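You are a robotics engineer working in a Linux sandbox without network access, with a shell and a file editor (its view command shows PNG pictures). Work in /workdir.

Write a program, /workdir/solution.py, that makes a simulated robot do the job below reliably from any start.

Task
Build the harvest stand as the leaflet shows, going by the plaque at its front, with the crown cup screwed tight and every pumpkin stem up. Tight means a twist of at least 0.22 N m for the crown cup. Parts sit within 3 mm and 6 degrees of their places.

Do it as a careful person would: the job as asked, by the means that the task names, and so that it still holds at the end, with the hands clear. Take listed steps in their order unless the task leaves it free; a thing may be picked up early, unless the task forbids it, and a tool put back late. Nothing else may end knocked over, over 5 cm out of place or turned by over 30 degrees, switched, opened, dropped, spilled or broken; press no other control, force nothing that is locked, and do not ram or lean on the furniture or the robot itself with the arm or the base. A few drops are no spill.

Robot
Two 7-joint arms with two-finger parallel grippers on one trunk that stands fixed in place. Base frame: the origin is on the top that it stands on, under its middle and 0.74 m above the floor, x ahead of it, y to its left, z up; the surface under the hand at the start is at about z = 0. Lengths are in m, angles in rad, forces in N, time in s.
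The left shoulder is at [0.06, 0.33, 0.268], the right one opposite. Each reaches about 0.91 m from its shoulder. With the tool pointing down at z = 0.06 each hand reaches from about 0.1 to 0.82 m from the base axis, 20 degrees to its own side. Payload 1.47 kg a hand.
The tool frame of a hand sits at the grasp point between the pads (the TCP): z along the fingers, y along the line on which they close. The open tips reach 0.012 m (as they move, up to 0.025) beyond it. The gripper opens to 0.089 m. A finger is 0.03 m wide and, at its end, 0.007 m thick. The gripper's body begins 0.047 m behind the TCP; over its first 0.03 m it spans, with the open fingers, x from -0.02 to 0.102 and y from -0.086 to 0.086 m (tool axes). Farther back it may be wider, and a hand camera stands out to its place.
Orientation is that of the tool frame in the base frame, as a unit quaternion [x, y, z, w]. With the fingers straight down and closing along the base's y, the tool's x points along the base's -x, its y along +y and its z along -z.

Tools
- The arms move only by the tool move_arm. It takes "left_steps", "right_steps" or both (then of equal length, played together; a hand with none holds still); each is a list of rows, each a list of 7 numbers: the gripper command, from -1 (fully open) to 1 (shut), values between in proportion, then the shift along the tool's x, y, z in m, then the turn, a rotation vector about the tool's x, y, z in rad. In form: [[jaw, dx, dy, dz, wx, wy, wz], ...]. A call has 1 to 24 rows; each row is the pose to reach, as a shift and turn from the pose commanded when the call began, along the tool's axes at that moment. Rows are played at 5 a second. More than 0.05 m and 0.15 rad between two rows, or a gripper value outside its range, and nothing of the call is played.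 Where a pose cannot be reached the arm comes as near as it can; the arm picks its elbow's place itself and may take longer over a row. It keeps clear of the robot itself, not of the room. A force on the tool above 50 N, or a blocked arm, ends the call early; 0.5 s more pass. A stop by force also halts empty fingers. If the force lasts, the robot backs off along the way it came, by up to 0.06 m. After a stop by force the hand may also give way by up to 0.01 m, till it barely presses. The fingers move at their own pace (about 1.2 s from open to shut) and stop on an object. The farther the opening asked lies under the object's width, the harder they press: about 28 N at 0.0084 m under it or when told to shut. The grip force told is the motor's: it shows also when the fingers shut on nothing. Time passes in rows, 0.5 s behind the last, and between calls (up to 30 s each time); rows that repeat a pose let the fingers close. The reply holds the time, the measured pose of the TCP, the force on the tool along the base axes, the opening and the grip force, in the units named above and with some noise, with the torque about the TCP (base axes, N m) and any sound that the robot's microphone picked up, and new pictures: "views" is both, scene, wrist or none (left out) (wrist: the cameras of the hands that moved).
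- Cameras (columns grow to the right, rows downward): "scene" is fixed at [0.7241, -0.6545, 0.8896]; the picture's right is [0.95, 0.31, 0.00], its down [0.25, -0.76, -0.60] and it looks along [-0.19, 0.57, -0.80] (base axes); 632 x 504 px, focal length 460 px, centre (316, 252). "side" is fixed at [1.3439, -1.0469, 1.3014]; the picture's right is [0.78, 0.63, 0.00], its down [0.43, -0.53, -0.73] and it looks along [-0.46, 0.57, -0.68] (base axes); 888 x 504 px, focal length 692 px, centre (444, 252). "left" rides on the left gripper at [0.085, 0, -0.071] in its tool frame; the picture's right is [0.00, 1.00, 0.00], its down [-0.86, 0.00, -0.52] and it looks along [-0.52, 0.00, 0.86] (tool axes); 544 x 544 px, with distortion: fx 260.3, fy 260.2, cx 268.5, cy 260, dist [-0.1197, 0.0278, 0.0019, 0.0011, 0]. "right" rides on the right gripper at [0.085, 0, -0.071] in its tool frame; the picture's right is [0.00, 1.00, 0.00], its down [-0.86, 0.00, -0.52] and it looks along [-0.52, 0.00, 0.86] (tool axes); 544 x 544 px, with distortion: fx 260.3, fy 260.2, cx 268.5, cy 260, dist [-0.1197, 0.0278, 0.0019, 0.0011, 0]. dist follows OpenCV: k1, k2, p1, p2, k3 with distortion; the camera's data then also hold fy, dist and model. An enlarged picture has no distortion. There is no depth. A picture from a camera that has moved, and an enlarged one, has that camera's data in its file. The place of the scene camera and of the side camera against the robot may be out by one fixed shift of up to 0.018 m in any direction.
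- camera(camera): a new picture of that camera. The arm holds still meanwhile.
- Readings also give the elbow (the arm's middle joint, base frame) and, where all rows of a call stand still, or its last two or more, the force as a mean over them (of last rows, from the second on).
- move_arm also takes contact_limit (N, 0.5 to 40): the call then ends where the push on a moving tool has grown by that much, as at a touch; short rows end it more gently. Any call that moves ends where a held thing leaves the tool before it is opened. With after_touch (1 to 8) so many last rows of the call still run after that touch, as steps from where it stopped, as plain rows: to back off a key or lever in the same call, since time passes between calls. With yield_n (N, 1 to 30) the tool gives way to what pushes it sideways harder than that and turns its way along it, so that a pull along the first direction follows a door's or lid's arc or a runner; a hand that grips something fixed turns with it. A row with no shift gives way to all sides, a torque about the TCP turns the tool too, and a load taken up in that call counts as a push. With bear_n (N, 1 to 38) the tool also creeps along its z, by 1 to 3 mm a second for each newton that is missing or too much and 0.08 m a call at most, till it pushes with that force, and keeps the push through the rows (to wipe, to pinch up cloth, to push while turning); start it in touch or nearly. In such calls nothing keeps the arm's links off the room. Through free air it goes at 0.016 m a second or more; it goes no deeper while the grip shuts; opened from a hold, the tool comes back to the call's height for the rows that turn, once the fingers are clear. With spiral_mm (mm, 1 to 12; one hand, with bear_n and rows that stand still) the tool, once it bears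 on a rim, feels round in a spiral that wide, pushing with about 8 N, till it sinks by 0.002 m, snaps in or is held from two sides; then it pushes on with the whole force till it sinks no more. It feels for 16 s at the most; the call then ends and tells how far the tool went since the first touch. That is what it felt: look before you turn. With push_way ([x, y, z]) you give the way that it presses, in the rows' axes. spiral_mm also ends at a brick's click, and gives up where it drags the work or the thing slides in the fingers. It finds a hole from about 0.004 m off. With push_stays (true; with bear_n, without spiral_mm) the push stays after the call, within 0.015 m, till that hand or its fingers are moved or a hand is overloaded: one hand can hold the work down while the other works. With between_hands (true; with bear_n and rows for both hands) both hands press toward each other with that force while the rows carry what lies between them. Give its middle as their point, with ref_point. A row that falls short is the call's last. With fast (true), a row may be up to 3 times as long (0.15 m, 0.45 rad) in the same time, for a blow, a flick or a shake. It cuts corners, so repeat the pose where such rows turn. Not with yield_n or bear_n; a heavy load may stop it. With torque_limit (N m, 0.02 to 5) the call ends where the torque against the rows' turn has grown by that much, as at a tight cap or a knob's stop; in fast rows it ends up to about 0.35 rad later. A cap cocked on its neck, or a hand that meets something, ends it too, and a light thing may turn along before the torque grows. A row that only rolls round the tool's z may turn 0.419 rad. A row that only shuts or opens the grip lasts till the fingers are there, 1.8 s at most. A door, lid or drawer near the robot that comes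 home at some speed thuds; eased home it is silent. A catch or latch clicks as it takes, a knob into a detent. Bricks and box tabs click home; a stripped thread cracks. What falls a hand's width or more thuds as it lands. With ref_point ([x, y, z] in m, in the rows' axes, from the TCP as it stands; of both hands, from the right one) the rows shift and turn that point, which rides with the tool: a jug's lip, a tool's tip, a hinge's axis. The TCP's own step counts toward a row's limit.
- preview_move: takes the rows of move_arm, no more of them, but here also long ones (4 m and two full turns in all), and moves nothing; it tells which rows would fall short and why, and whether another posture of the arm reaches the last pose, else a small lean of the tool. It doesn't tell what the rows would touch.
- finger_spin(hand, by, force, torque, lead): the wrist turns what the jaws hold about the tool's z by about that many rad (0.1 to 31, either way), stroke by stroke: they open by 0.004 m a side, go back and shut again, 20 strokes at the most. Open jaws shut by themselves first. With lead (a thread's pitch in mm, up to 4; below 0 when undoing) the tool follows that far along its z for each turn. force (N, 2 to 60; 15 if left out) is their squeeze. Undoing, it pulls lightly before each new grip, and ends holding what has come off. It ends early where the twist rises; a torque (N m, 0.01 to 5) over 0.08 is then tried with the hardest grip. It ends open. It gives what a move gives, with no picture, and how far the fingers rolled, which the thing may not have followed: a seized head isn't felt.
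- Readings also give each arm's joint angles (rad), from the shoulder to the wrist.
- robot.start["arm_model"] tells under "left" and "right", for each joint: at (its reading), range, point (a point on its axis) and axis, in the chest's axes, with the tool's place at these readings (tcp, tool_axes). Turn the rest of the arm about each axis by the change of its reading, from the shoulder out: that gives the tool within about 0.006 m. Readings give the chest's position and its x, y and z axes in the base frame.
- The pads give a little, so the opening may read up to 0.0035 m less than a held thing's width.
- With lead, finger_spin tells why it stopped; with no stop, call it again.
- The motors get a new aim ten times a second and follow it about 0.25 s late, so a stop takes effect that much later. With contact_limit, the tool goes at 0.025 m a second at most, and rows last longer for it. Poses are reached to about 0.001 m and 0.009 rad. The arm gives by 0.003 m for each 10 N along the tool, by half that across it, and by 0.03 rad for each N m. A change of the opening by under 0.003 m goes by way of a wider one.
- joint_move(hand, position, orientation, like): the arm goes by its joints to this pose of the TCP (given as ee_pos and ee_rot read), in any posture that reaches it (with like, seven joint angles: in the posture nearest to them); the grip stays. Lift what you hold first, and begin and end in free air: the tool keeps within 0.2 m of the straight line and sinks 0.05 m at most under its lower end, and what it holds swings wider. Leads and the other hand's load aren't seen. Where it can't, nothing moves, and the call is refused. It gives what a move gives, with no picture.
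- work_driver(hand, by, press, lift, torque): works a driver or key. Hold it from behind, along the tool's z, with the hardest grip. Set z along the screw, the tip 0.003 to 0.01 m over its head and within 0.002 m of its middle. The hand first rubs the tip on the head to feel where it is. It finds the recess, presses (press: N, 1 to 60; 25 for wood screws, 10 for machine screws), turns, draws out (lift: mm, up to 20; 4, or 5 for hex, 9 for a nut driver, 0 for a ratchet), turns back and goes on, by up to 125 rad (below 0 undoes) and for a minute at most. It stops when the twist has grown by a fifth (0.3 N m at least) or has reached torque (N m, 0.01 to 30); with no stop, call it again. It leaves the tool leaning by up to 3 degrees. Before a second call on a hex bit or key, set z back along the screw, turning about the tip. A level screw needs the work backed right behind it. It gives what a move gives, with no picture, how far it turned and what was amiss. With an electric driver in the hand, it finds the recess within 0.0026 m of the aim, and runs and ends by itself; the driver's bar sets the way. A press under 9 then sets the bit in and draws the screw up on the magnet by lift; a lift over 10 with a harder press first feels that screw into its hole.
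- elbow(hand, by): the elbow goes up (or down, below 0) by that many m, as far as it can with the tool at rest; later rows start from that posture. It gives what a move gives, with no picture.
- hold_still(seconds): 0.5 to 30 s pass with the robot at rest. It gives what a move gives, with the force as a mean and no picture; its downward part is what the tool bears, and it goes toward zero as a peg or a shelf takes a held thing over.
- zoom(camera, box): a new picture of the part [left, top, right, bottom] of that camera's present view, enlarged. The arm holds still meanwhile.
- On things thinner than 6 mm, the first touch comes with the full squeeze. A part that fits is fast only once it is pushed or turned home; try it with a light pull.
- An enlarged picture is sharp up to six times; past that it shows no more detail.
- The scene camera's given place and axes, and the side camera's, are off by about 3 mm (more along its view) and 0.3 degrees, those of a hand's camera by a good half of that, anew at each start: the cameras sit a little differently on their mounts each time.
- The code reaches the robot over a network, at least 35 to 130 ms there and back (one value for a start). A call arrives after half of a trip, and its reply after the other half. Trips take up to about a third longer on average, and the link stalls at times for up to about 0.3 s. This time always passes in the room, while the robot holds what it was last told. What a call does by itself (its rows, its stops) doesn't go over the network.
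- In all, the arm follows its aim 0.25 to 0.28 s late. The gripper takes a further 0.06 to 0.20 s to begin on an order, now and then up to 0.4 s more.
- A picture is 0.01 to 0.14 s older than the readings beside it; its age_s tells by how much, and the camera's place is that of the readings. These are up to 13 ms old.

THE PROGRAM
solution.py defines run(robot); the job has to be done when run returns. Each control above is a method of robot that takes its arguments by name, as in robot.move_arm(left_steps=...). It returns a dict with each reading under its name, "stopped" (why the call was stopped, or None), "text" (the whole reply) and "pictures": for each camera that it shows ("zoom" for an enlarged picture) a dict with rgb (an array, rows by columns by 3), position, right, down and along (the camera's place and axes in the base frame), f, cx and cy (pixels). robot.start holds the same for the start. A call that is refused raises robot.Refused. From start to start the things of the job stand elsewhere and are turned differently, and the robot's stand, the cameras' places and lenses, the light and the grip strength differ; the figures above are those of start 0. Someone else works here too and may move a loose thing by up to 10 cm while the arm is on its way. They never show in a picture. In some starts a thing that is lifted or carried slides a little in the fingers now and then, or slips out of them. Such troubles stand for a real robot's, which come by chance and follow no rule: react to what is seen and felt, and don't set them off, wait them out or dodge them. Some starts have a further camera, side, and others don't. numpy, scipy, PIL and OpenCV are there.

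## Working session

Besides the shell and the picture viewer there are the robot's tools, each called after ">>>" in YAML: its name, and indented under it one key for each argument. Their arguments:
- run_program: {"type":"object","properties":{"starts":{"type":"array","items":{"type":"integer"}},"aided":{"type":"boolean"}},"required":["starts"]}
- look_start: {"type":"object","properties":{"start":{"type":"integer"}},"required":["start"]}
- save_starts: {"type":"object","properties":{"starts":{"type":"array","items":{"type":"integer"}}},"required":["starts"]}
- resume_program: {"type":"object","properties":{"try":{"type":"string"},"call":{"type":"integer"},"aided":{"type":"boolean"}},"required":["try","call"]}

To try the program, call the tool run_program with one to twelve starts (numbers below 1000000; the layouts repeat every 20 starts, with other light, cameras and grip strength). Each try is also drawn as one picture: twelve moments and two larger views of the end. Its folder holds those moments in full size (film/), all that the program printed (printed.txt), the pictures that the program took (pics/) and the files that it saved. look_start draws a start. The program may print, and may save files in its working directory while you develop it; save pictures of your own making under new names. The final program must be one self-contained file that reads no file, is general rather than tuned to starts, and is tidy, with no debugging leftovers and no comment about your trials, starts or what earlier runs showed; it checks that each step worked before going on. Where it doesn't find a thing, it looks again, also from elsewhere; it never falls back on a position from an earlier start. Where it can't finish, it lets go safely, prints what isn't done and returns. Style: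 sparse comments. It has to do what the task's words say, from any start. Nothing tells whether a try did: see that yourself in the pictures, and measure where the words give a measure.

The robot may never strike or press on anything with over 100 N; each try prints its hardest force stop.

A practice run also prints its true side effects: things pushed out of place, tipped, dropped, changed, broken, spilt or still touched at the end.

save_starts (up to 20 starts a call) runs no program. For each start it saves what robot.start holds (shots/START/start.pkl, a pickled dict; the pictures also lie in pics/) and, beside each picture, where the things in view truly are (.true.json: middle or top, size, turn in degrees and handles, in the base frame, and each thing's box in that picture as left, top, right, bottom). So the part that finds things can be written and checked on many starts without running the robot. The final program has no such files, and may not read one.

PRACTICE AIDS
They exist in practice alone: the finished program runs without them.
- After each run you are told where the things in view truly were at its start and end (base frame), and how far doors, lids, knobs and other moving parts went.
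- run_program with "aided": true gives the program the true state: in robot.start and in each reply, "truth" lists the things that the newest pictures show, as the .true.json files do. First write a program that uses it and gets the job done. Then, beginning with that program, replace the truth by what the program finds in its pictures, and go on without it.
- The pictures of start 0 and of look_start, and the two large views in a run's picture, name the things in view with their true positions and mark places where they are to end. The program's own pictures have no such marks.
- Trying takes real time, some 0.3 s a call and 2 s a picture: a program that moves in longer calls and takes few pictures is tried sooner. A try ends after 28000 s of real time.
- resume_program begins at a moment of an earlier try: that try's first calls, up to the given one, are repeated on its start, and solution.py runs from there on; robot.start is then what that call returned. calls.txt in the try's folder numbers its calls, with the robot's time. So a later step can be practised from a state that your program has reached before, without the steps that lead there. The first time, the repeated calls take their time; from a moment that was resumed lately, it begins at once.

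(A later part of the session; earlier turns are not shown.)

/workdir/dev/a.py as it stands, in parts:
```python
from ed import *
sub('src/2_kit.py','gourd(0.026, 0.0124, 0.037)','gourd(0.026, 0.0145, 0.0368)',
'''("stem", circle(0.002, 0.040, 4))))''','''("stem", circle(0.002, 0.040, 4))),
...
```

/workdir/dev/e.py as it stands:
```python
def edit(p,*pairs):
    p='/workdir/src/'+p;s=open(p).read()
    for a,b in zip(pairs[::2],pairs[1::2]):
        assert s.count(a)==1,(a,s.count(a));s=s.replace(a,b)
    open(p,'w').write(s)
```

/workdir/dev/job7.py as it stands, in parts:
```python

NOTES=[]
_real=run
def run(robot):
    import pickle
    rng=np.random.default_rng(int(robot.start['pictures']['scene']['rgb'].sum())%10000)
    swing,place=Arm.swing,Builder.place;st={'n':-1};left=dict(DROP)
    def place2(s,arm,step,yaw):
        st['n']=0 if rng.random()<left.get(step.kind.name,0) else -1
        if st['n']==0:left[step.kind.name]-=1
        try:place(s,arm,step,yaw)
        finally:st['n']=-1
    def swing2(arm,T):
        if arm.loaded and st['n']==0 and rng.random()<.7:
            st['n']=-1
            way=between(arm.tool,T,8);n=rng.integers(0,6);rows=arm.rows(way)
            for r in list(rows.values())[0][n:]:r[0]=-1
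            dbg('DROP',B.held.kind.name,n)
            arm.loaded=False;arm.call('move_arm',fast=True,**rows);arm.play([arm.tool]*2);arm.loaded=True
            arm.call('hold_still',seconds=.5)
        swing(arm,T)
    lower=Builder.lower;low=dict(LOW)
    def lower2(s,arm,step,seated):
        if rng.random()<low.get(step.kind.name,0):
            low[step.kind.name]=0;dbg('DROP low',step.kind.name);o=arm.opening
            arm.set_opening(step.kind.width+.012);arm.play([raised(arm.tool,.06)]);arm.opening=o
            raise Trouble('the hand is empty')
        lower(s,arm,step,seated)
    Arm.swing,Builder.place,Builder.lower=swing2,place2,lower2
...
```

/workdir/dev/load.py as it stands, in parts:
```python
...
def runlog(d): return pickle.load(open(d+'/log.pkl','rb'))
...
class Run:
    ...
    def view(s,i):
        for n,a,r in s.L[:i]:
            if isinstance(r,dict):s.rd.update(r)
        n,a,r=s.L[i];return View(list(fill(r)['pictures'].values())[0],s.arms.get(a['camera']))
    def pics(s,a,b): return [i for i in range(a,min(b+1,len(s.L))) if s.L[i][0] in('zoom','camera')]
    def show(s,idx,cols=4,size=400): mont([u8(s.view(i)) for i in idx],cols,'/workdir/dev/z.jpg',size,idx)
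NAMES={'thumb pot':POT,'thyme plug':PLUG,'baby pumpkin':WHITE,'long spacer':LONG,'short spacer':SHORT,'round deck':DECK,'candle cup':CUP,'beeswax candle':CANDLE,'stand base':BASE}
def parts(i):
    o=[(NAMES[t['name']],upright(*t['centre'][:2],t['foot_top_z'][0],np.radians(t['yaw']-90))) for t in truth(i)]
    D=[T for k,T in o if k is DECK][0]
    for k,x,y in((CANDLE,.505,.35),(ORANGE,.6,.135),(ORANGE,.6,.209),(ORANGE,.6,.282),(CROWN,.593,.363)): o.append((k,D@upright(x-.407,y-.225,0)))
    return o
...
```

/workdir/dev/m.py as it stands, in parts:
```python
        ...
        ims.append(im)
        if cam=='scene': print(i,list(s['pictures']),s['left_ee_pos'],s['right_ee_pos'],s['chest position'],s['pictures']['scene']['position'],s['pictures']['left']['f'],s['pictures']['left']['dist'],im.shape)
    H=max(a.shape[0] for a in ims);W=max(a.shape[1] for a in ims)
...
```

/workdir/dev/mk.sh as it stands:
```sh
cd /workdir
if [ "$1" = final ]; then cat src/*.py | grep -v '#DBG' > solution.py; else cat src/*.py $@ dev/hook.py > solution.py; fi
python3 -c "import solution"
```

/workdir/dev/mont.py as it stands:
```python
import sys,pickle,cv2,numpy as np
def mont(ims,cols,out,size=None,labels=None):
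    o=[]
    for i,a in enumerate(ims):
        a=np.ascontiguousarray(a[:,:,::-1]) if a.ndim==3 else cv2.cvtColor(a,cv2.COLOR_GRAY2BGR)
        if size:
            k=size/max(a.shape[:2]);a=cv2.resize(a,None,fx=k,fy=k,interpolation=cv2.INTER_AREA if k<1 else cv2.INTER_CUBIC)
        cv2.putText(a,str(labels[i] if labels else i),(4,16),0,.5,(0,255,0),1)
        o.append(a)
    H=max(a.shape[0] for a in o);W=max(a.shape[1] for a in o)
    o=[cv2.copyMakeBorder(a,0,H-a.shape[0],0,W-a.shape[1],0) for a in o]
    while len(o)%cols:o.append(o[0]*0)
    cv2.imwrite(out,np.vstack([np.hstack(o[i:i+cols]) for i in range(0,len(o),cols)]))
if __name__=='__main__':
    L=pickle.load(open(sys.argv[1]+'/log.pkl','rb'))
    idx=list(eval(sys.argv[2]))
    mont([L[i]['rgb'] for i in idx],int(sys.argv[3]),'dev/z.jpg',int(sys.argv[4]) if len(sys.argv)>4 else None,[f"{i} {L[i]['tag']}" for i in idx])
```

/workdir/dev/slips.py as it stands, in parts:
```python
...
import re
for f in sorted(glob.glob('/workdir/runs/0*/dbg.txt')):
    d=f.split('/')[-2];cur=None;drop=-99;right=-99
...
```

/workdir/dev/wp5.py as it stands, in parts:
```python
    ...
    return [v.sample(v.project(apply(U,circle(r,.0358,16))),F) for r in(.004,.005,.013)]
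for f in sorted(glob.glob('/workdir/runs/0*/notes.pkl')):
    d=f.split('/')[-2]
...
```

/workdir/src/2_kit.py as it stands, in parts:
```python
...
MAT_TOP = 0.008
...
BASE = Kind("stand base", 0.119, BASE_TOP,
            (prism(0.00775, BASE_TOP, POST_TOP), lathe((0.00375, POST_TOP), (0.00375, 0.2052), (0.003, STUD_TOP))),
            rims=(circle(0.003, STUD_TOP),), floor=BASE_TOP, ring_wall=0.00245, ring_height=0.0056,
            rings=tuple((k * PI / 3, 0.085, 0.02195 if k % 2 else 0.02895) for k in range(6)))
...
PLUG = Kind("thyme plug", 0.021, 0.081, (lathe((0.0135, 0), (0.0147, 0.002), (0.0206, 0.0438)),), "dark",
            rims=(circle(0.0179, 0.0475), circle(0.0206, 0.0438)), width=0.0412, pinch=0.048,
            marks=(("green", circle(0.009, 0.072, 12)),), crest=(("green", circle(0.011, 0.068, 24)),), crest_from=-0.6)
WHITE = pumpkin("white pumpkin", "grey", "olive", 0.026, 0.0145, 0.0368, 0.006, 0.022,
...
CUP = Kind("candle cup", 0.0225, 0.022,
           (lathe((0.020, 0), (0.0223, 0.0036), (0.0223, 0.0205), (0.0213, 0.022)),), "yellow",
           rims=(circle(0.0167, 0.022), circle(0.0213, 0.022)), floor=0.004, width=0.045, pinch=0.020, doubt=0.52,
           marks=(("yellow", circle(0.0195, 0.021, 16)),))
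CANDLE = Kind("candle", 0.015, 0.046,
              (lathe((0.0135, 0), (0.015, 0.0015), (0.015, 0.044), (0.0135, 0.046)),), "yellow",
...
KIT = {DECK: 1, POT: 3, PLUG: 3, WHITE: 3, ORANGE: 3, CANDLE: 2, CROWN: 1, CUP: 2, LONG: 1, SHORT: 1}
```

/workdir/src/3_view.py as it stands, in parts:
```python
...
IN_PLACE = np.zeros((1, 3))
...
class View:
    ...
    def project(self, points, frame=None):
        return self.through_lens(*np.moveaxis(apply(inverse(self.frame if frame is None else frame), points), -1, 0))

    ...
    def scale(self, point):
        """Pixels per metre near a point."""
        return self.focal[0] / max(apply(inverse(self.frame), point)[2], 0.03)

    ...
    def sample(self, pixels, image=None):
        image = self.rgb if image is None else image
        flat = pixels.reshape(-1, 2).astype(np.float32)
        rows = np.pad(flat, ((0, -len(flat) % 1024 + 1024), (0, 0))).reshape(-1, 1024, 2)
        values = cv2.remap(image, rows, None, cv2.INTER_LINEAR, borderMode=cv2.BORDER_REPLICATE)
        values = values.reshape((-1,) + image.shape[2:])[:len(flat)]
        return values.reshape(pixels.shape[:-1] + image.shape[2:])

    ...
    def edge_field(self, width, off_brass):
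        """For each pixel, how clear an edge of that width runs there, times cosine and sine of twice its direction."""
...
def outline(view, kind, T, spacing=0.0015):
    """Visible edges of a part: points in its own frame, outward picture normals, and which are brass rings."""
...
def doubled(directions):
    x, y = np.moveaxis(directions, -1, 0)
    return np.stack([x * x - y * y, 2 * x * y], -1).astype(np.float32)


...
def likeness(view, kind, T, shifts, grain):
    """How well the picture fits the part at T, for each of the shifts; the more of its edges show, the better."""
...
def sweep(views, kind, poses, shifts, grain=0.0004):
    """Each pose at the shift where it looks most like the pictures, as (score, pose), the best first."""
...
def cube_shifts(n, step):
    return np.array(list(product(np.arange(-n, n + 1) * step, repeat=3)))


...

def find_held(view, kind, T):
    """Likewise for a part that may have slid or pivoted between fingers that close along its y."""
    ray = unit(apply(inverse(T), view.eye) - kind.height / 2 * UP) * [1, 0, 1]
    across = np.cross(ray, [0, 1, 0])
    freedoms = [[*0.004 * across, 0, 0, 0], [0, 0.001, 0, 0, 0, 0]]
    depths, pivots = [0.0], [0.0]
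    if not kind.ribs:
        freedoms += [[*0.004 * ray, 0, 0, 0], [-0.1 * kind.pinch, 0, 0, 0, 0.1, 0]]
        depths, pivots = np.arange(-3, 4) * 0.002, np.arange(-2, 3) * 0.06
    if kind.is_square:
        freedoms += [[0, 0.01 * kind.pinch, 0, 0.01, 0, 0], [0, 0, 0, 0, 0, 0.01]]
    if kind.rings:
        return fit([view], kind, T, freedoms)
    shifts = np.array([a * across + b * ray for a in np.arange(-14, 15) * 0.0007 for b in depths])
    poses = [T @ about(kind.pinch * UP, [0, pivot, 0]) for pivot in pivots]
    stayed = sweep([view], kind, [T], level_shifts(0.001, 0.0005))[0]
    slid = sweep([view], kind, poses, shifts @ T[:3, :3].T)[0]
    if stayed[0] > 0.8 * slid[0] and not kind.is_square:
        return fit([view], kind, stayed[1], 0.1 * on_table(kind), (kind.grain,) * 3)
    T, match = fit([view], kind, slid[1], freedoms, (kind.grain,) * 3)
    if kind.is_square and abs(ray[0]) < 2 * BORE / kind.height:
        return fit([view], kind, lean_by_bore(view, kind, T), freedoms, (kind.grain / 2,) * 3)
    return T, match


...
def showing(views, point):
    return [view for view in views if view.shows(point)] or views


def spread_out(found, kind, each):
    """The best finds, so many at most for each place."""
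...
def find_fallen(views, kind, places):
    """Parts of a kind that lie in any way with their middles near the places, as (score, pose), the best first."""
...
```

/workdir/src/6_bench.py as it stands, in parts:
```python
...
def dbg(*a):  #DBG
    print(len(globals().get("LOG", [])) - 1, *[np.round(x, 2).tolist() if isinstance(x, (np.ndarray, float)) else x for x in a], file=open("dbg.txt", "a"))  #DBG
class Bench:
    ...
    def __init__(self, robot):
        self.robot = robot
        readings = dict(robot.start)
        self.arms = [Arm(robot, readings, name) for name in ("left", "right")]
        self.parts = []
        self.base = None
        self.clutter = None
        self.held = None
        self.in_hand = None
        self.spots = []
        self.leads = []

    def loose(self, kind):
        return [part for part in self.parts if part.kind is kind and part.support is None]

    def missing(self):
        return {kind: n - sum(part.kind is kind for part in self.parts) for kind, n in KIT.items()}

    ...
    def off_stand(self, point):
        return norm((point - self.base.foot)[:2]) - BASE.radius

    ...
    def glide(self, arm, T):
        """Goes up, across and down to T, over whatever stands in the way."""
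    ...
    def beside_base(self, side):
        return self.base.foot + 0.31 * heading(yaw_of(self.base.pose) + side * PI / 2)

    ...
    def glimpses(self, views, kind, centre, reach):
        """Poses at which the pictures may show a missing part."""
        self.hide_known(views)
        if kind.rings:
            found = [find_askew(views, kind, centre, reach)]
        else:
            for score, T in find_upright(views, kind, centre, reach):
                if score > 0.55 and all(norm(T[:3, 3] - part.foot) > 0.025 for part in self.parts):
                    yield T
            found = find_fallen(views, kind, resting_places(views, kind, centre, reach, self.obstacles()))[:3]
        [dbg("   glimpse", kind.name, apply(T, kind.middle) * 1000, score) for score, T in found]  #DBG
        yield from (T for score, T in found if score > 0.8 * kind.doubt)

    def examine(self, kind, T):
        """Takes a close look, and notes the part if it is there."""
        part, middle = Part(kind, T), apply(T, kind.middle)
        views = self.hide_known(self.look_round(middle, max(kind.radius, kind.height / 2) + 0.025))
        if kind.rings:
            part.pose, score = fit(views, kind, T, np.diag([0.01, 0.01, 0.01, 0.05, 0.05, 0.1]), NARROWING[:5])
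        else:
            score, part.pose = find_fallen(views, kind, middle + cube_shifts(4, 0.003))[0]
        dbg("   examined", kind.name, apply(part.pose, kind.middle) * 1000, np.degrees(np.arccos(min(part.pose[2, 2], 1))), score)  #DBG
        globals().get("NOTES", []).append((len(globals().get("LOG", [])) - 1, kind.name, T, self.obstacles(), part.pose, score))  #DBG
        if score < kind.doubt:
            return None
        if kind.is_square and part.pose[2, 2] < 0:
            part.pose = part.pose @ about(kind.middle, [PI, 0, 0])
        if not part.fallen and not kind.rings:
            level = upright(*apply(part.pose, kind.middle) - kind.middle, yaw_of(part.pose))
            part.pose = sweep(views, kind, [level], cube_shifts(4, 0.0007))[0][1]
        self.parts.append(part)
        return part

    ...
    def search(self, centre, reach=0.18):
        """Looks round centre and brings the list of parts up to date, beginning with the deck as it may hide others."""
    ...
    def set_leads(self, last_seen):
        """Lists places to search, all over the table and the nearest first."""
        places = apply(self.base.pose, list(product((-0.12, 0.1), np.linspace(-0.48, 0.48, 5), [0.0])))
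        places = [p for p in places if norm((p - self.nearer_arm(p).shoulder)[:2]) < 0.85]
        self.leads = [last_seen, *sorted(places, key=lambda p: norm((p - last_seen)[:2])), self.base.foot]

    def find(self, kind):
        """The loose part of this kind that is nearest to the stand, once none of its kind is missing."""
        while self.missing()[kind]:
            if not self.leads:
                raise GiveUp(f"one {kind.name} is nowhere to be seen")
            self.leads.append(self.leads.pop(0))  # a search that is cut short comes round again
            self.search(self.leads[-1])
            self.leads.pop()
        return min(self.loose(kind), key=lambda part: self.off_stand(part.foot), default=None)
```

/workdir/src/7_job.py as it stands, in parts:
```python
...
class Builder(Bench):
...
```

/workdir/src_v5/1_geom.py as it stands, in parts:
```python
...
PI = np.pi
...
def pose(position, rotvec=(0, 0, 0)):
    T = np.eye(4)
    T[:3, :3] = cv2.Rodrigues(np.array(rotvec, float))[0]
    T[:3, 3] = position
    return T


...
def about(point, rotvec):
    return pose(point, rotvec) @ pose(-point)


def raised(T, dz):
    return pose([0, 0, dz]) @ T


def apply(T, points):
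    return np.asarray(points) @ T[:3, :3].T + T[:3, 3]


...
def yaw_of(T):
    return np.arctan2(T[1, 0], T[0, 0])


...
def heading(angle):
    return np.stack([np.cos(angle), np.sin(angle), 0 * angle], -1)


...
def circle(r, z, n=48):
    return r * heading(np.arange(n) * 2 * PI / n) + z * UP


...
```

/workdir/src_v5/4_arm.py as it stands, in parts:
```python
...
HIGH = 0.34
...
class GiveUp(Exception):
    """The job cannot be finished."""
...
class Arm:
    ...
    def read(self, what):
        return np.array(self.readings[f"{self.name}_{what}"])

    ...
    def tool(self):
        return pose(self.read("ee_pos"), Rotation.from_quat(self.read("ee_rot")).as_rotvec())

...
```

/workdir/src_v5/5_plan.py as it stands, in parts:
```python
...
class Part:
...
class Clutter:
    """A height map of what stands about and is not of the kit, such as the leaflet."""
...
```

View /workdir/dev/z.jpg

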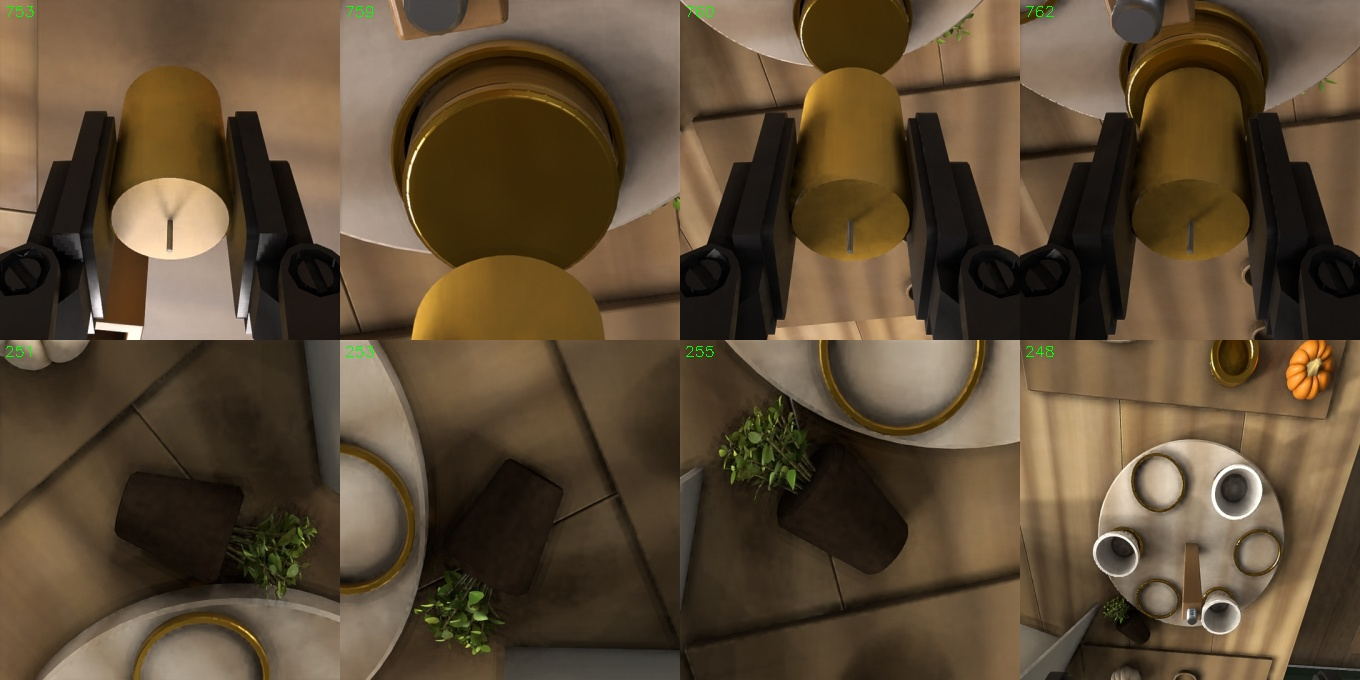

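```bash
cd /workdir/dev && cat > cup1.py <<'E'
from load import *
C1=replace(CUP,soles=(circle(.020,0),));C2=replace(CUP,soles=(circle(.0205,0),))
def mouth(v,T):
    m=replace(CUP,solids=(),rims=CUP.rims[:1]);p,n,_=outline(v,m,T)
    if len(p)<10:return np.nan
    f=v.edge_field(max(round(2*.0005*v.scale(T[:3,3]))/2,1.),False)
    return float(np.mean(np.sum(v.sample(v.project(apply(T,p)),f)*doubled(n),1)))
for f in sorted(glob.glob('/workdir/runs/0*/notes.pkl')):
    d=f.split('/')[-2]
    try:R=Run(d)
    except Exception: continue
    n=0
    for i,kn,T,obs,P,score in pickle.load(open(f,'rb')):
        if kn!='candle cup':continue
        n+=1
        if n>3:continue
        vs=[R.view(j) for j in R.pics(i-30,i)[-3:]]
        for v in vs:v.hiders=[(x,y,r-.001,l+.002,h-.002) for x,y,r,l,h in obs]
        o=[]
        for K in(CUP,C1,C2):
            o.append([sweep(vs,K,[Q@about(CUP.middle,w) for w in cube_shifts(1,.05) if not w[2]],cube_shifts(3,.0007),.0005)[0][0] for Q in(P,P@about(CUP.middle,[PI,0,0]))])
        print(d[:3],d[9:],i,'%.2f %3d'%(score,np.degrees(np.arccos(min(P[2,2],1)))),*np.array(o),np.array([mouth(v,P) for v in vs]))
E
python3 cup1.py
cd ..; python3 - <<'E'
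import glob,re,numpy as np
o={}
for f in sorted(glob.glob('runs/02[789]*/dbg.txt')+glob.glob('runs/03*/dbg.txt')):
    cur=None
    for l in open(f):
        m=re.match(r'(\d+) (\S.*?) (left|right) tilt',l)
        if m:cur=m[2]
        w=l.split()
        if len(w)>2 and w[1] in('far','pick','placed') and cur=='candle cup':o.setdefault(w[1],[]).append((float(w[-1]),f[5:16]))
        if len(w)>2 and w[1]=='examined' and w[2]=='thyme':o.setdefault('plug',[]).append((float(w[-1]),f[5:16]))
for k,v in o.items():print(k,len(v),sorted(v)[:20 if k=='plug' else 7])
E
```

```text
025 17 1006 1.01   0 [1.02 0.69] [1.02 0.72] [1.02 0.79] [0.72 0.8  0.81]
025 3 540 0.83   2 [0.98 0.68] [0.98 0.7 ] [0.98 0.78] [0.69 0.64 0.82]
025 6 710 1.04   2 [1.04 0.71] [1.04 0.74] [1.04 0.79] [0.79 0.9  0.76]
far 77 [(0.62, '034_start26'), (0.63, '033_start14'), (0.65, '034_start26'), (0.77, '028_start40'), (0.78, '033_start4/'), (0.8, '029_start49'), (0.81, '028_start44')]
pick 77 [(0.04, '028_start40'), (0.05, '028_start46'), (0.5, '033_start14'), (0.6, '034_start26'), (0.62, '034_start26'), (0.86, '028_start40'), (0.87, '033_start4/')]
placed 64 [(0.63, '034_start26'), (0.79, '028_start43'), (0.79, '029_start49'), (0.8, '028_start42'), (0.8, '028_start59'), (0.81, '027_start10'), (0.81, '028_start42')]
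plug 85 [(0.01, '034_start32'), (0.05, '033_start57'), (0.08, '032_start63'), (0.09, '034_start22'), (0.12, '033_start6/'), (0.27, '031_start61'), (0.28, '031_start61'), (0.33, '034_start61'), (0.34, '034_start61'), (0.34, '034_start61'), (0.34, '034_start61'), (0.34, '034_start61'), (0.37, '033_start12'), (0.4, '034_start61'), (0.41, '033_start14'), (0.41, '033_start4/'), (0.41, '034_start57'), (0.42, '034_start57'), (0.44, '034_start2/'), (0.44, '034_start23')]Traceback (most recent call last):
  File "/workdir/dev/cup1.py", line 22, in <module>
    print(d[:3],d[9:],i,'%.2f %3d'%(score,np.degrees(np.arccos(min(P[2,2],1)))),*np.array(o),np.array([mouth(v,P) for v in vs]))
                                                                                                       ~~~~~^^^^^
  File "/workdir/dev/cup1.py", line 4, in mouth
    m=replace(CUP,solids=(),rims=CUP.rims[:1]);p,n,_=outline(v,m,T)
                                                     ~~~~~~~^^^^^^^
  File "/workdir/src/3_view.py", line 234, in outline
    points, tangents = (np.vstack(c) for c in zip(*curves))
    ^^^^^^^^^^^^^^^^
ValueError: not enough values to unpack (expected 2, got 0)
```

```bash
cd /workdir/dev && sed -i 's/np.array(\[mouth(v,P) for v in vs\]))/np.array([mouth(v,P) for v in vs]) if P[2,2]>.8 else "")/; s/C1=replace(CUP,soles=(circle(.020,0),))/C1=replace(CUP,soles=(circle(.021,0),))/' cup1.py && python3 cup1.py; grep -n -A14 'candle cup.*tilt' ../runs/033_start14/dbg.txt | grep -v -E 'glimpse|stock|check|support' | cut -c1-100 | head -40
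```

```text
025 17 1006 1.01   0 [1.02 0.69] [1.02 0.89] [1.02 0.79] [0.72 0.8  0.81]
025 3 540 0.83   2 [0.98 0.68] [0.98 0.86] [0.98 0.78] [0.69 0.64 0.82]
025 6 710 1.04   2 [1.04 0.71] [1.04 0.88] [1.04 0.79] [0.79 0.9  0.76]
027 8 480 0.76  87 [0.77 0.66] [0.79 0.72] [0.79 0.72] 
027 8 508 1.03   2 [1.04 0.71] [1.04 0.89] [1.04 0.81] [0.69 0.89 0.79]
033 14 652 0.84  90 [0.89 0.71] [0.95 0.83] [0.95 0.83] 
033 14 679 1.03   3 [1.04 0.71] [1.04 0.87] [1.04 0.79] [0.8  0.89 0.79]
033 14 711 0.99   4 [1.01 0.7 ] [1.01 0.82] [1.01 0.76] [0.81 0.83 0.78]
033 18 528 0.90  14 [1.01 0.69] [1.01 0.86] [1.01 0.8 ] [0.7  0.85 0.56]
033 18 549 0.99   0 [1.01 0.69] [1.01 0.86] [1.01 0.79] [0.7  0.94 0.68]
033 63 581 1.04   2 [1.04 0.7 ] [1.04 0.89] [1.04 0.79] [0.75 0.89 0.75]
033 63 648 1.00   2 [1.05 0.71] [1.05 0.88] [1.05 0.79] [0.76 0.9  0.8 ]
034 2 567 0.99   0 [1.04 0.71] [1.04 0.88] [1.04 0.8 ] [0.75 0.91 0.68]
034 24 548 0.96   2 [0.96 0.69] [0.96 0.86] [0.96 0.79] [0.71 0.64 0.7 ]
034 26 526 0.78   2 [0.78 0.7 ] [0.78 0.9 ] [0.78 0.87] [-0.04  0.02  0.03]
034 26 562 0.79   3 [0.79 0.7 ] [0.79 0.89] [0.79 0.85] [0.   0.02 0.01]
259:590 candle cup left tilt 0.0 [-40.0, -68.84]
260-593   far 0.91
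261-595   pick [531.29, 143.89, 8.0] 0.94
262-597    gap 43.4 28.5 [-1.38, 0.37, -2.1] [0.2, 0.4, -0.1]
263-599    held [-1.42, -0.07, -0.0] [0.0, 0.0, -0.0] 0.95 43.4
265-604    held [0.02, -0.0, 0.0] [0.0, 0.0, 0.0] 0.91 43.4
266-606    held [-0.0, 0.02, 0.0] [-0.0, 0.0, -0.0] 0.91 43.4
267-607    down [0.65, 1.19, 0.21] [0.1, -0.2, -0.8]
268-614    placed 0.89
270:614 candle cup left tilt 0.0 [-40.0, -78.86]
271-618   far 0.9
272-620   pick [528.39, 218.88, 8.0] 0.94
273-622    gap 43.6 28.9 [-2.85, 1.72, -2.2] [0.4, 0.2, -0.3]
274-624    held [-1.39, -0.09, -0.0] [0.0, -0.0, 0.0] 0.95 43.6
275-626 DROP candle cup 5
276-629 TROUBLE the left hand is empty
277-643    stand [0.0, 0.0, 0.0] 0.0 0.26
278-643    stand [-0.8, 0.0, 0.0] -0.29 0.24
284-652    examined candle cup [628.25, -180.55, 22.0] 90.0 0.84
--
303:679 candle cup right tilt 0.0 [-20.07, 70.85]
304-682   far 0.93
305-684   pick [393.17, -454.77, 5.72] 0.92
306-686    gap 44.5 27.7 [-0.66, 0.16, -0.98] [0.3, -0.2, 1.1]
307-688    held [-1.2, -0.05, 0.0] [-0.0, -0.0, 0.0] 0.74 44.5
308-689 TROUBLE the right hand is empty
309-711    examined candle cup [394.35, -455.24, 15.0] 4.05 0.99
310:711 candle cup right tilt 0.0 [-20.07, -79.15]
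311-714   far 0.63
312-716   pick [390.47, -455.53, 3.3] 0.5
313-718    gap 43.4 28.0 [-1.91, -1.25, -2.0] [0.8, -0.5, 0.5]
314-720    held [1.91, -0.0, 4.14] [0.0, 0.03, -0.0] 0.94 43.4
316-726    held [-0.02, 0.01, 0.0] [-0.0, -0.0, -0.0] 0.87 43.4
317-728    held [-0.02, -0.0, 0.0] [0.0, -0.0, 0.0] 0.92 43.4
318-731    down [-1.71, 0.17, -0.06] [-0.4, -0.1, 0.2]
319-735    placed 0.95
321-735 candle left tilt 0.0 [-30.0, -110.39]
322-741   far 0.95
323-743   pick [525.69, 291.82, 8.0] 0.98
324-745    gap 29.7 28.5 [0.15, 0.05, -0.2] [0.4, -0.3, -0.3]
```

```bash
cd /workdir/dev && cat job6.py; python3 - <<'E'
from e import edit
edit('2_kit.py',
'''           marks=(("yellow", circle(0.0195, 0.021, 16)),))
''','''           soles=(circle(0.0208, 0),), marks=(("yellow", circle(0.0195, 0.021, 16)),))
''',
'''marks=(("green", circle(0.009, 0.072, 12)),), crest=(("green", circle(0.011, 0.068, 24)),), crest_from=-0.6)''',
'''marks=(("green", circle(0.009, 0.072, 12)),), crest=(("green", circle(0.011, 0.068, 24)),), crest_from=-0.6)''',
'''width=0.0412, pinch=0.048,''','''width=0.0412, pinch=0.048, doubt=0.32,''')
edit('3_view.py','''def find_held(view, kind, T):
    """Likewise for a part that''','''def shows_mouth(views, kind, T):
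    """Whether a cup's inner rim shows; from above, nothing else tells its mouth from its bottom."""
    mouth = replace(kind, solids=(), rims=kind.rims[:1])
    return np.mean([likeness(view, mouth, T, IN_PLACE, 0.0005) for view in showing(views, T[:3, 3])]) > 0.15


def find_held(view, kind, T):
    """Pinpoints a part that''')
edit('6_bench.py',
'''        self.leads = []

''','''        self.leads = []
        self.hunches = {}

''',
'''        yield from (T for score, T in found if score > 0.8 * kind.doubt)

    def examine(self, kind, T):''','''        self.hunches.setdefault(kind, []).extend(found)
        yield from (T for score, T in found if score > 0.8 * kind.doubt)

    def examine(self, kind, T, strictness=1.0):''',
'''        if score < kind.doubt:
            return None
        if kind.is_square and part.pose[2, 2] < 0:
''','''        if score < strictness * kind.doubt:
            return None
        bottom_up = kind is CUP and part.pose[2, 2] > 0.8 and not shows_mouth(views, kind, part.pose)
        if bottom_up or kind.is_square and part.pose[2, 2] < 0:
''',
'''self.base.foot]

    def find(self, kind):''','''self.base.foot]
        self.hunches = {}

    def follow_hunches(self, kind):
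        """With nowhere left to search, makes do with a less clear sight of a missing part."""
        if not any(self.examine(kind, T, 0.7) for _, T in spread_out(self.hunches.pop(kind, []), kind, 1)[:3]):
            raise GiveUp(f"one {kind.name} is nowhere to be seen")

    def find(self, kind):''',
'''            if not self.leads:
                raise GiveUp(f"one {kind.name} is nowhere to be seen")
            self.leads.append(self.leads.pop(0))  # a search that is cut short comes round again
            self.search(self.leads[-1])
            self.leads.pop()
''','''            if self.leads:
                self.leads.append(self.leads.pop(0))  # a search that is cut short comes round again
                self.search(self.leads[-1])
                self.leads.pop()
            else:
                self.follow_hunches(kind)
''')
E
cat > cup2.py <<'E'
from load import *
for f in sorted(glob.glob('/workdir/runs/0*/notes.pkl')):
    d=f.split('/')[-2]
    try:R=Run(d)
    except Exception: continue
    for i,kn,T,obs,P,score in [n for n in pickle.load(open(f,'rb')) if n[1]=='candle cup'][:3]:
        vs=[R.view(j) for j in R.pics(i-30,i)[-3:]]
        for v in vs:v.hiders=[(x,y,r-.001,l+.002,h-.002) for x,y,r,l,h in obs]
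        s,Q=find_fallen(vs,CUP,apply(T,CUP.middle)+cube_shifts(4,.003))[0];m=replace(CUP,solids=(),rims=CUP.rims[:1])
        print(d[:3],d[9:],i,'%.2f %3d -> %.2f %3d'%(score,np.degrees(np.arccos(min(P[2,2],1))),s,np.degrees(np.arccos(np.clip(Q[2,2],-1,1)))),'%.2f'%np.mean([likeness(v,m,Q,IN_PLACE,.0005) for v in vs]) if Q[2,2]>.8 else '')
E
python3 cup2.py; sed -n '498,506p' ../runs/034_start26/calls.txt | cut -c1-100
```

```text
_sv=Builder.survey
def _survey(self):
    _sv(self)
    self.spots+=[p.foot+0.19*heading(yaw_of(self.base.pose)) for p in self.loose(WHITE)]
    self.leads[:0]=[self.base.foot,self.beside_base(-1)]
Builder.survey=_survey
_ns=Builder.next_step
def _next(self):
    s=_ns(self)
    if s.kind is WHITE or s.tries>STOP_AFTER: raise GiveUp('test over')
    return s
Builder.next_step=_next
STOP_AFTER=12
025 17 1006 1.01   0 -> 1.01   0 0.54
025 3 540 0.83   2 -> 0.83   2 0.50
025 6 710 1.04   2 -> 1.04   2 0.57
027 8 480 0.76  87 -> 0.78  87 
027 8 508 1.03   2 -> 1.03   2 0.55
033 14 652 0.84  90 -> 0.89  90 
033 14 679 1.03   3 -> 1.03   3 0.57
033 14 711 0.99   4 -> 0.99   4 0.57
033 18 528 0.90  14 -> 0.90  14 0.50
033 18 549 0.99   0 -> 0.99   0 0.54
033 63 581 1.04   2 -> 1.04   2 0.56
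033 63 648 1.00   2 -> 1.00   2 0.58
034 2 567 0.99   0 -> 0.99   0 0.54
034 24 548 0.96   2 -> 0.96   2 0.48
034 26 526 0.78   2 -> 0.89 180 
034 26 562 0.79   3 -> 0.89 177 
498 856.3 s zoom
499 858.6 s move_arm
500 860.9 s move_arm
501 862.9 s move_arm
502 864.0 s hold_still
503 865.6 s hold_still
504 867.0 s move_arm
505 868.2 s move_arm
506 869.5 s joint_move
```

```bash
cd /workdir/dev && cat > mkresume.py <<'E'
import sys,pickle,zlib,base64
run,done,stop=sys.argv[1],int(sys.argv[2]),int(sys.argv[3])
blob=base64.b64encode(zlib.compress(open(f'/workdir/runs/{run}/state.pkl','rb').read()))
open('/workdir/dev/job8.py','w').write(f'''

NOTES=[]
def _survey(self):
    import pickle,zlib,base64
    S=pickle.loads(zlib.decompress(base64.b64decode({blob!r})))
    K={{k.name:k for k in [BASE,*KIT]}}
    for a in self.arms:a.mount,a.cast=S['arms'][a.name];a.opening=a.gap
    P=[Part(K[n],T) for n,T in S['parts']]
    self.base=P[0];self.parts=[self.base];self.steps[0].under.part=self.base
    for s in self.steps[:{done}]:
        s.part=Part(s.kind,s.goal,s.support);self.parts.append(s.part)
    self.parts+=[p for p in P[1:] if p.kind.name not in {sys.argv[4].split(',')!r} and self.missing()[p.kind] and self.off_stand(p.foot)>0]
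    self.clutter=Clutter.__new__(Clutter);self.clutter.heights=S['clutter']
    front=yaw_of(self.base.pose)
    for arm in self.arms:arm.room_behind=max((arm.shoulder-o.shoulder)@heading(front) for o in self.arms)
    self.spots=[np.r_[p,MAT_TOP] for p in {sys.argv[5]}]
    for arm in self.arms:self.glide(arm,raised(arm.tool,max(HIGH-arm.tool[2,3],0)))
    self.set_leads(self.beside_base(1))
Builder.survey=_survey
_ns=Builder.next_step
def _next(self):
    s=_ns(self)
    if self.steps.index(s)>={stop} or s.tries>14: raise GiveUp('test over')
    return s
Builder.next_step=_next
''')
E
sed -n 60,91p ../src/5_plan.py | head -20; python3 mkresume.py 034_start26 11 14 "candle cup,candle" "[(.588,-.482),(.398,-.471),(.593,-.387),(.404,-.375),(.599,-.292),(.41,-.28),(.406,.241),(.526,.158),(.522,.306),(.524,.233)]" && cd .. && sh dev/mk.sh dev/job8.py
```

```text
    return ((norm(points[:, None, :2] - c[:, :2]) < c[:, 2] + margin) * c[:, 4]).max(1)


class Clutter:
    """A height map of what stands about and is not of the kit, such as the leaflet."""
    STEP, CORNER, SIZE = 0.01, np.array([-0.4, -1.0]), 200

    def __init__(self, points, parts):
        points = points[(points[:, 2] > 0.03) & (points[:, 2] < 0.3)]
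        for part in parts:
            points = points[norm((points - part.foot)[:, :2]) > part.kind.radius + 0.03]
        heights, counts = np.zeros((2, self.SIZE, self.SIZE))
        np.maximum.at(heights, self.cells(points), points[:, 2])
        np.add.at(counts, self.cells(points), 1)
        flanks = -2.5 * np.maximum(norm(ground_grid([0, 0], 0.12, self.STEP, 0.0)) - 0.025, 0)
        self.heights = grey_dilation(heights * (counts > 5), structure=flanks)

    def cells(self, points):
        return tuple(np.clip(np.round((points[:, :2] - self.CORNER) / self.STEP).astype(int), 0, self.SIZE - 1).T)
```

>>> resume_program:
  try: "034_start26"
  call: 503

```text
start 26: the program ran to its end; ended at 1241 s after 219 calls; force stops 0; side effects: none; picture: runs/035_start26/film.png
truly, at the start (base frame, m): stand base middle [0.503, -0.048, 0.103], turned 88.0 degrees; thumb pot middle [0.588, -0.482, 0.031], turned 87.0 degrees; thyme plug middle [0.499, -0.476, 0.049], turned 87.0 degrees; baby pumpkin middle [0.398, -0.471, 0.029], turned 87.0 degrees; thumb pot middle [0.593, -0.387, 0.031], turned 87.0 degrees; thyme plug middle [0.504, -0.381, 0.049], turned 87.0 degrees; baby pumpkin middle [0.404, -0.375, 0.029], turned 127.0 degrees; thumb pot middle [0.599, -0.292, 0.031], turned 87.0 degrees; thyme plug middle [0.51, -0.286, 0.049], turned 87.0 degrees; baby pumpkin middle [0.41, -0.28, 0.029], turned 167.0 degrees; long spacer middle [0.346, 0.379, 0.056], turned 91.0 degrees; short spacer middle [0.416, 0.381, 0.033], turned 91.0 degrees; round deck middle [0.406, 0.241, 0.02], turned 91.0 degrees; candle cup middle [0.526, 0.158, 0.019], turned 91.0 degrees; beeswax candle middle [0.522, 0.306, 0.031], turned 91.0 degrees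; candle cup middle [0.524, 0.233, 0.019], turned 91.0 degrees
truly, at the end (base frame, m): stand base middle [0.503, -0.048, 0.103], turned 88.0 degrees; thumb pot middle [0.542, -0.122, 0.047], turned 84.0 degrees; thyme plug middle [0.542, -0.122, 0.07], turned -47.0 degrees; baby pumpkin middle [0.464, 0.027, 0.045], turned 144.0 degrees; thumb pot middle [0.417, -0.044, 0.047], turned 154.0 degrees; thyme plug middle [0.417, -0.044, 0.07], turned 166.0 degrees; baby pumpkin middle [0.457, -0.12, 0.045], turned 40.0 degrees; thumb pot middle [0.548, 0.024, 0.047], turned 84.0 degrees; thyme plug middle [0.549, 0.023, 0.07], turned 73.0 degrees; baby pumpkin middle [0.587, -0.05, 0.045], turned -135.0 degrees; long spacer middle [0.503, -0.048, 0.072], turned 178.0 degrees; short spacer middle [0.416, 0.381, 0.033], turned 91.0 degrees; round deck middle [0.503, -0.048, 0.131], turned 178.0 degrees; candle cup middle [0.504, 0.007, 0.138], turned -141.0 degrees; beeswax candle middle [0.504, 0.007, 0.154], turned 42.0 degrees; candle cup middle [0.5, -0.102, 0.138], turned 51.0 degrees
the right hand is empty; trying again
Stopping, as test over. Not in place: candle, orange pumpkin, orange pumpkin, short spacer, crown cup, orange pumpkin.
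real 350 cpu 36
```

```bash
cd /workdir; grep -v -E 'stock|glimpse|stand |check|held|support' runs/035_start26/dbg.txt | cut -c1-120
```

```text
16    examined candle [521.98, 305.72, 31.0] 0.0 1.05
23    examined candle [500.79, 367.61, 31.0] 0.0 1.05
30    examined candle cup [524.39, 233.39, 19.0] 2.86 0.76
37    examined candle cup [518.56, 132.96, 20.0] 180.0 0.9
37    righting cost 13.89
37 RIGHT candle cup right [518.27, 133.25, 34.39] [135.0, -1.91] 63.03 44.6
45    at [-1.47, -0.95, 1.11] [-0.1, 0.5, -0.3]
47    gap 44.5 [-0.1, 1.1, 1.9]
49 TROUBLE the right hand is empty
69    examined candle cup [508.76, 127.61, 20.0] 180.0 0.89
69    righting cost 13.89
69 RIGHT candle cup right [508.41, 127.81, 34.39] [150.0, -1.91] 63.03 44.6
77    at [0.39, 1.09, 0.71] [0.6, -0.9, -0.5]
79    gap 44.2 [-0.5, 0.5, 0.4]
93    set down [398.0, -471.0, 8.0] [240.0, 63.03] [1.16, 0.67, 0.54] [-0.4, 0.1, 1.1]
104    examined candle cup [404.66, -461.35, 30.78] 87.14 0.8
104    righting cost 0.3
104 RIGHT candle cup right [397.2, -475.24, 41.14] [-118.23, -34.38] 54.91 44.6
110    at [-0.5, -0.86, -0.54] [-0.8, -1.1, -0.8]
112    gap 44.3 [0.2, 0.3, -0.3]
123    set down [599.0, -292.0, 8.0] [100.0, 54.91] [0.16, -0.33, 0.58] [-1.5, -0.1, 0.0]
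138    examined candle cup [598.61, -291.91, 19.33] 2.45 0.88
138 candle cup right tilt 0.0 [0.0, 77.89]
140   far 0.92
142   pick [598.82, -292.24, 8.33] 0.93
144    gap 44.4 27.9 [0.78, -0.84, -0.17] [0.4, 0.5, -0.4]
155    down [1.03, -0.21, 0.23] [0.9, 0.9, 1.0]
162    placed 0.87
162 candle cup left tilt 0.0 [-40.0, -81.65]
169   far 0.89
171   pick [524.68, 232.99, 8.0] 0.92
173    gap 43.5 27.3 [0.03, -0.3, 0.2] [-0.3, -0.4, 0.4]
185    down [-0.4, -0.07, 0.3] [-0.9, 0.0, 0.4]
188    placed 0.89
188 candle left tilt 0.0 [-30.0, -81.23]
192   far 0.93
194   pick [523.1, 305.61, 8.0] 0.95
196    gap 29.5 27.5 [-1.14, -0.37, -0.7] [0.0, 0.1, 0.3]
207    down [0.16, -1.08, -0.3] [-0.4, -0.4, -0.4]
211    placed 0.93
```

```bash
cd /workdir; ls runs/022_start2 | head -20; grep -l -i -E 'broke' runs/*/*.txt | head; grep -h -B1 -A3 'DROP.*thumb pot' runs/0*/dbg.txt | cut -c1-100 | head -20; cd dev; python3 - <<'E'
from load import *
import re
for d in ('034_start25','034_start57'):
    L=runlog('/workdir/runs/'+d);cur=None;seen=set()
    for l in open(f'/workdir/runs/{d}/dbg.txt'):
        m=re.match(r'(\d+) (\S.*?) (left|right) tilt',l)
        if m:cur=m[2];hand=m[3]
        w=l.split()
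        if w[1]=='gap':g=int(w[0])
        if w[1]=='support' and (cur not in seen or cur=='thumb pot'):
            seen.add(cur);z0=L[g][2][hand+'_ee_pos'][2]
            print(d[-2:],cur,' '.join('%s%.0f@%.0f'%(n[0],1000*(r[hand+'_ee_pos'][2]-z0),r['time_s']-L[g][2]['time_s']) for n,a,r in L[g+1:int(w[0])] if isinstance(r,dict) and hand+'_ee_pos' in r and n!='zoom'))
E
```

```text
calls.txt
dbg.txt
drops.pkl
film
film.png
log.pkl
pics
printed.txt
solution.py
state.pkl
120    held [0.2, 0.06, 0.0] [0.0, -0.0, 0.0] 0.85 50.0
121 DROP thumb pot
124 TROUBLE the right hand is empty
133    stock thyme plug [503.85, -254.77, 8.0] [0.21, -0.25] 3 0.66
133    stock thyme plug [509.08, -349.49, 8.0] [-2.32, -0.12] 3 0.62
--
145    held [-0.21, -0.12, 0.0] [-0.0, -0.0, 0.0] 0.95 50.0
146 DROP thumb pot
149 TROUBLE the right hand is empty
158    stock thyme plug [485.96, -242.91, 8.0] [0.13, 0.05] 3 0.69
158    stock thyme plug [489.18, -337.62, 8.0] [0.11, 0.06] 3 0.7
--
76    held [0.54, -0.1, -0.0] [0.0, -0.0, 0.0] 0.88 51.1
78 DROP thumb pot
81 TROUBLE the right hand is empty
90    stand [0.0, 0.0, 0.0] 0.0 1.32
90    stand [0.0, 0.0, 0.0] 0.0 1.01
--
96    held [0.01, 0.26, -0.0] [0.0, -0.0, 0.0] 0.87 51.2
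98 DROP thumb pot
25 thumb pot m20@1 m93@3 j96@4 j96@6 m71@7
25 thumb pot m20@1 m111@3 j228@4 j229@6 m71@8
25 thumb pot m20@1 m91@3 j92@5 j92@6 m71@9
25 thyme plug m20@1 m92@3 j213@5 j213@6 m112@8
25 white pumpkin m20@1 m131@3 j162@5 j162@7 m72@8
25 long spacer m20@1 m92@3 j104@5 j228@8 j233@10
25 round deck m20@1 m105@3 j142@5 j233@8
25 candle cup m19@1 m229@4 j228@5 m175@6
25 candle m21@1 m92@3 j213@4 j213@6 m191@8
25 orange pumpkin m20@1 m228@4 j228@6 m173@7
25 short spacer m21@1 m92@3 j229@5 j234@6
25 crown cup m20@1 m95@3 j230@5 j250@6
57 thumb pot m20@1 m92@3 j97@4 j96@6 m72@9
57 thumb pot m20@1 m110@3 j228@5 j228@6 m71@8
57 thumb pot m20@1 m92@3 j140@4 j139@6 m72@9
57 thyme plug m20@1 m121@3 j228@4 j228@6 m112@7
57 white pumpkin m21@1 m161@3 j162@6 m73@8
57 long spacer m21@1 m101@3 j114@4 j113@6 j148@8 j228@9 j233@11
57 round deck m20@1 m228@4 j228@5 j233@7
57 candle cup m20@1 m228@4 j228@5 m174@7
57 candle m20@1 m92@3 j214@5 j213@7 m191@9
```

```bash
cd /workdir/dev; python3 - <<'E'
from load import *
import re
for f in sorted(glob.glob('/workdir/runs/0*/dbg.txt')):
    ls=open(f).read().split('\n')
    for k,l in enumerate(ls):
        if 'DROP' in l and 'thumb pot' in l:
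            L=runlog(os.path.dirname(f));i=int(l.split()[0])
            print(f[14:25],l,[round(r['right_ee_pos'][2],3) for n,a,r in L[i:i+3] if 'right_ee_pos' in r],[x[:70] for x in ls[k+1:] if 'examined thumb' in x or 'found thumb' in x][:1],open(os.path.dirname(f)+'/printed.txt').read()[-150:].replace('\n','|')[:80])
E
```

```text
024_start3/ 121 DROP thumb pot [0.152, 0.152, 0.152] ['140    examined thumb pot [602.49, -368.07, 30.5] 0.0 0.91'] ValueError('not enough values to unpack (expected 3, got 0)')|real 2005 cpu 941|
024_start4/ 146 DROP thumb pot [0.152, 0.154, 0.154] ['165    examined thumb pot [581.24, -384.69, 30.5] 0.0 0.96'] ValueError('not enough values to unpack (expected 3, got 0)')|real 489 cpu 51|
024_start5/ 78 DROP thumb pot [0.157, 0.157, 0.156] ['99    examined thumb pot [634.54, -64.7, 20.5] 79.33 0.84'] t in its place|Stopping, as the short spacer could not be set in its place. Not 
025_start17 98 DROP thumb pot [0.289, 0.289, 0.289] ['117    examined thumb pot [552.91, -148.48, 31.5] 180.0 0.9'] GIVEUP the thyme plug could not be set in its place|real 3014 cpu 547|
025_start3/ 144 DROP thumb pot [0.152, 0.151, 0.151] ['163    examined thumb pot [603.76, -444.29, 30.5] 0.0 0.92'] real 1592 cpu 184|
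025_start4/ 78 DROP thumb pot [0.174, 0.175, 0.175] ['97    examined thumb pot [515.03, -60.77, 45.5] 81.42 0.63'] GIVEUP a thyme plug is nowhere to be seen|ValueError('min() iterable argument is
025_start6/ 81 DROP thumb pot [0.156, 0.158, 0.158] ['180    examined thumb pot [595.56, -387.41, 30.5] 0.0 0.94'] GIVEUP a thumb pot is nowhere to be seen|GIVEUP a thyme plug is nowhere to be se
025_start6/ 147 DROP thumb pot [0.171, 0.288, 0.288] ['180    examined thumb pot [595.56, -387.41, 30.5] 0.0 0.94'] GIVEUP a thumb pot is nowhere to be seen|GIVEUP a thyme plug is nowhere to be se
025_start7/ 101 DROP thumb pot [0.17, 0.288, 0.287] ['127    examined thumb pot [573.1, -238.64, 29.0] 79.18 0.95'] me plug is nowhere to be seen|GIVEUP the white pumpkin could not be set in its p
```

```bash
cd /workdir; sh dev/mk.sh final; wc -l solution.py; grep -n -E 'dbg|LOG|NOTES|open\(|truth|pickle' solution.py; awk 'length>120{print FNR": "length}' solution.py; grep -n '#' solution.py | grep -v -- '-----' | cut -c1-150; python3 -m pyflakes solution.py 2>&1 | head; sed -n 1,25p solution.py; md5sum solution.py
```

```text
1895 solution.py
118:    solids: tuple          # convex pieces, as vertices
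119:    skin: str = "grey"     # the colour that it has from all sides
120:    rims: tuple = ()       # closed edges that show from above
121:    soles: tuple = ()      # and from below
122:    rings: tuple = ()      # brass rings: bearing, distance, mean radius
125:    marks: tuple = ()      # colours and points that have them when it stands, the main colour first
126:    crest: tuple = ()      # such marks that tell its top from its bottom
127:    crest_from: float = 0.2  # least cosine between its axis and a view that shows the crest
128:    ribs: tuple = ()       # meridians along which creases may run
129:    floor: float = 0.0     # height at which other parts stand on or in it
130:    width: float = 0.0     # between the pads
131:    pinch: float = 0.0     # height at which the pads hold it
132:    tilts: tuple = LEANS   # leans of the hand that suit it
133:    grain: float = 0.001   # how far its true outline may stray from this shape
134:    doubt: float = 0.38    # the rating that other things may get when they are taken for it
1105:    # ---- moving
1158:    # ---- looking
1269:    # ---- looking again
1382:                self.leads.append(self.leads.pop(0))  # a search that is cut short comes round again
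1397:TIGHTENING, PROOF = 0.45, 0.27      # N m: asked of the wrist, and then to be measured on the cup
1459:    # ---- choosing a grip
1557:    # ---- handling
1614:        if not on_post:  # corrections are made just off the seat, or they would drag the deck round
1721:    # ---- steps
python3.13: No module named pyflakes
"""Builds the harvest stand of the leaflet, working from the hand cameras."""
from contextlib import suppress
from copy import copy
from dataclasses import dataclass, replace
from functools import cache, cached_property
from itertools import product

import cv2
import numpy as np
from scipy.ndimage import gaussian_filter1d, grey_dilation, maximum_filter1d
from scipy.optimize import least_squares
from scipy.spatial.transform import Rotation

PI = np.pi
UP = np.array([0.0, 0.0, 1.0])


# ---------------------------------------------------------------- geometry

def pose(position, rotvec=(0, 0, 0)):
    T = np.eye(4)
    T[:3, :3] = cv2.Rodrigues(np.array(rotvec, float))[0]
    T[:3, 3] = position
    return T

49811910d01d240f1e1d6b489f927e08  solution.py
```

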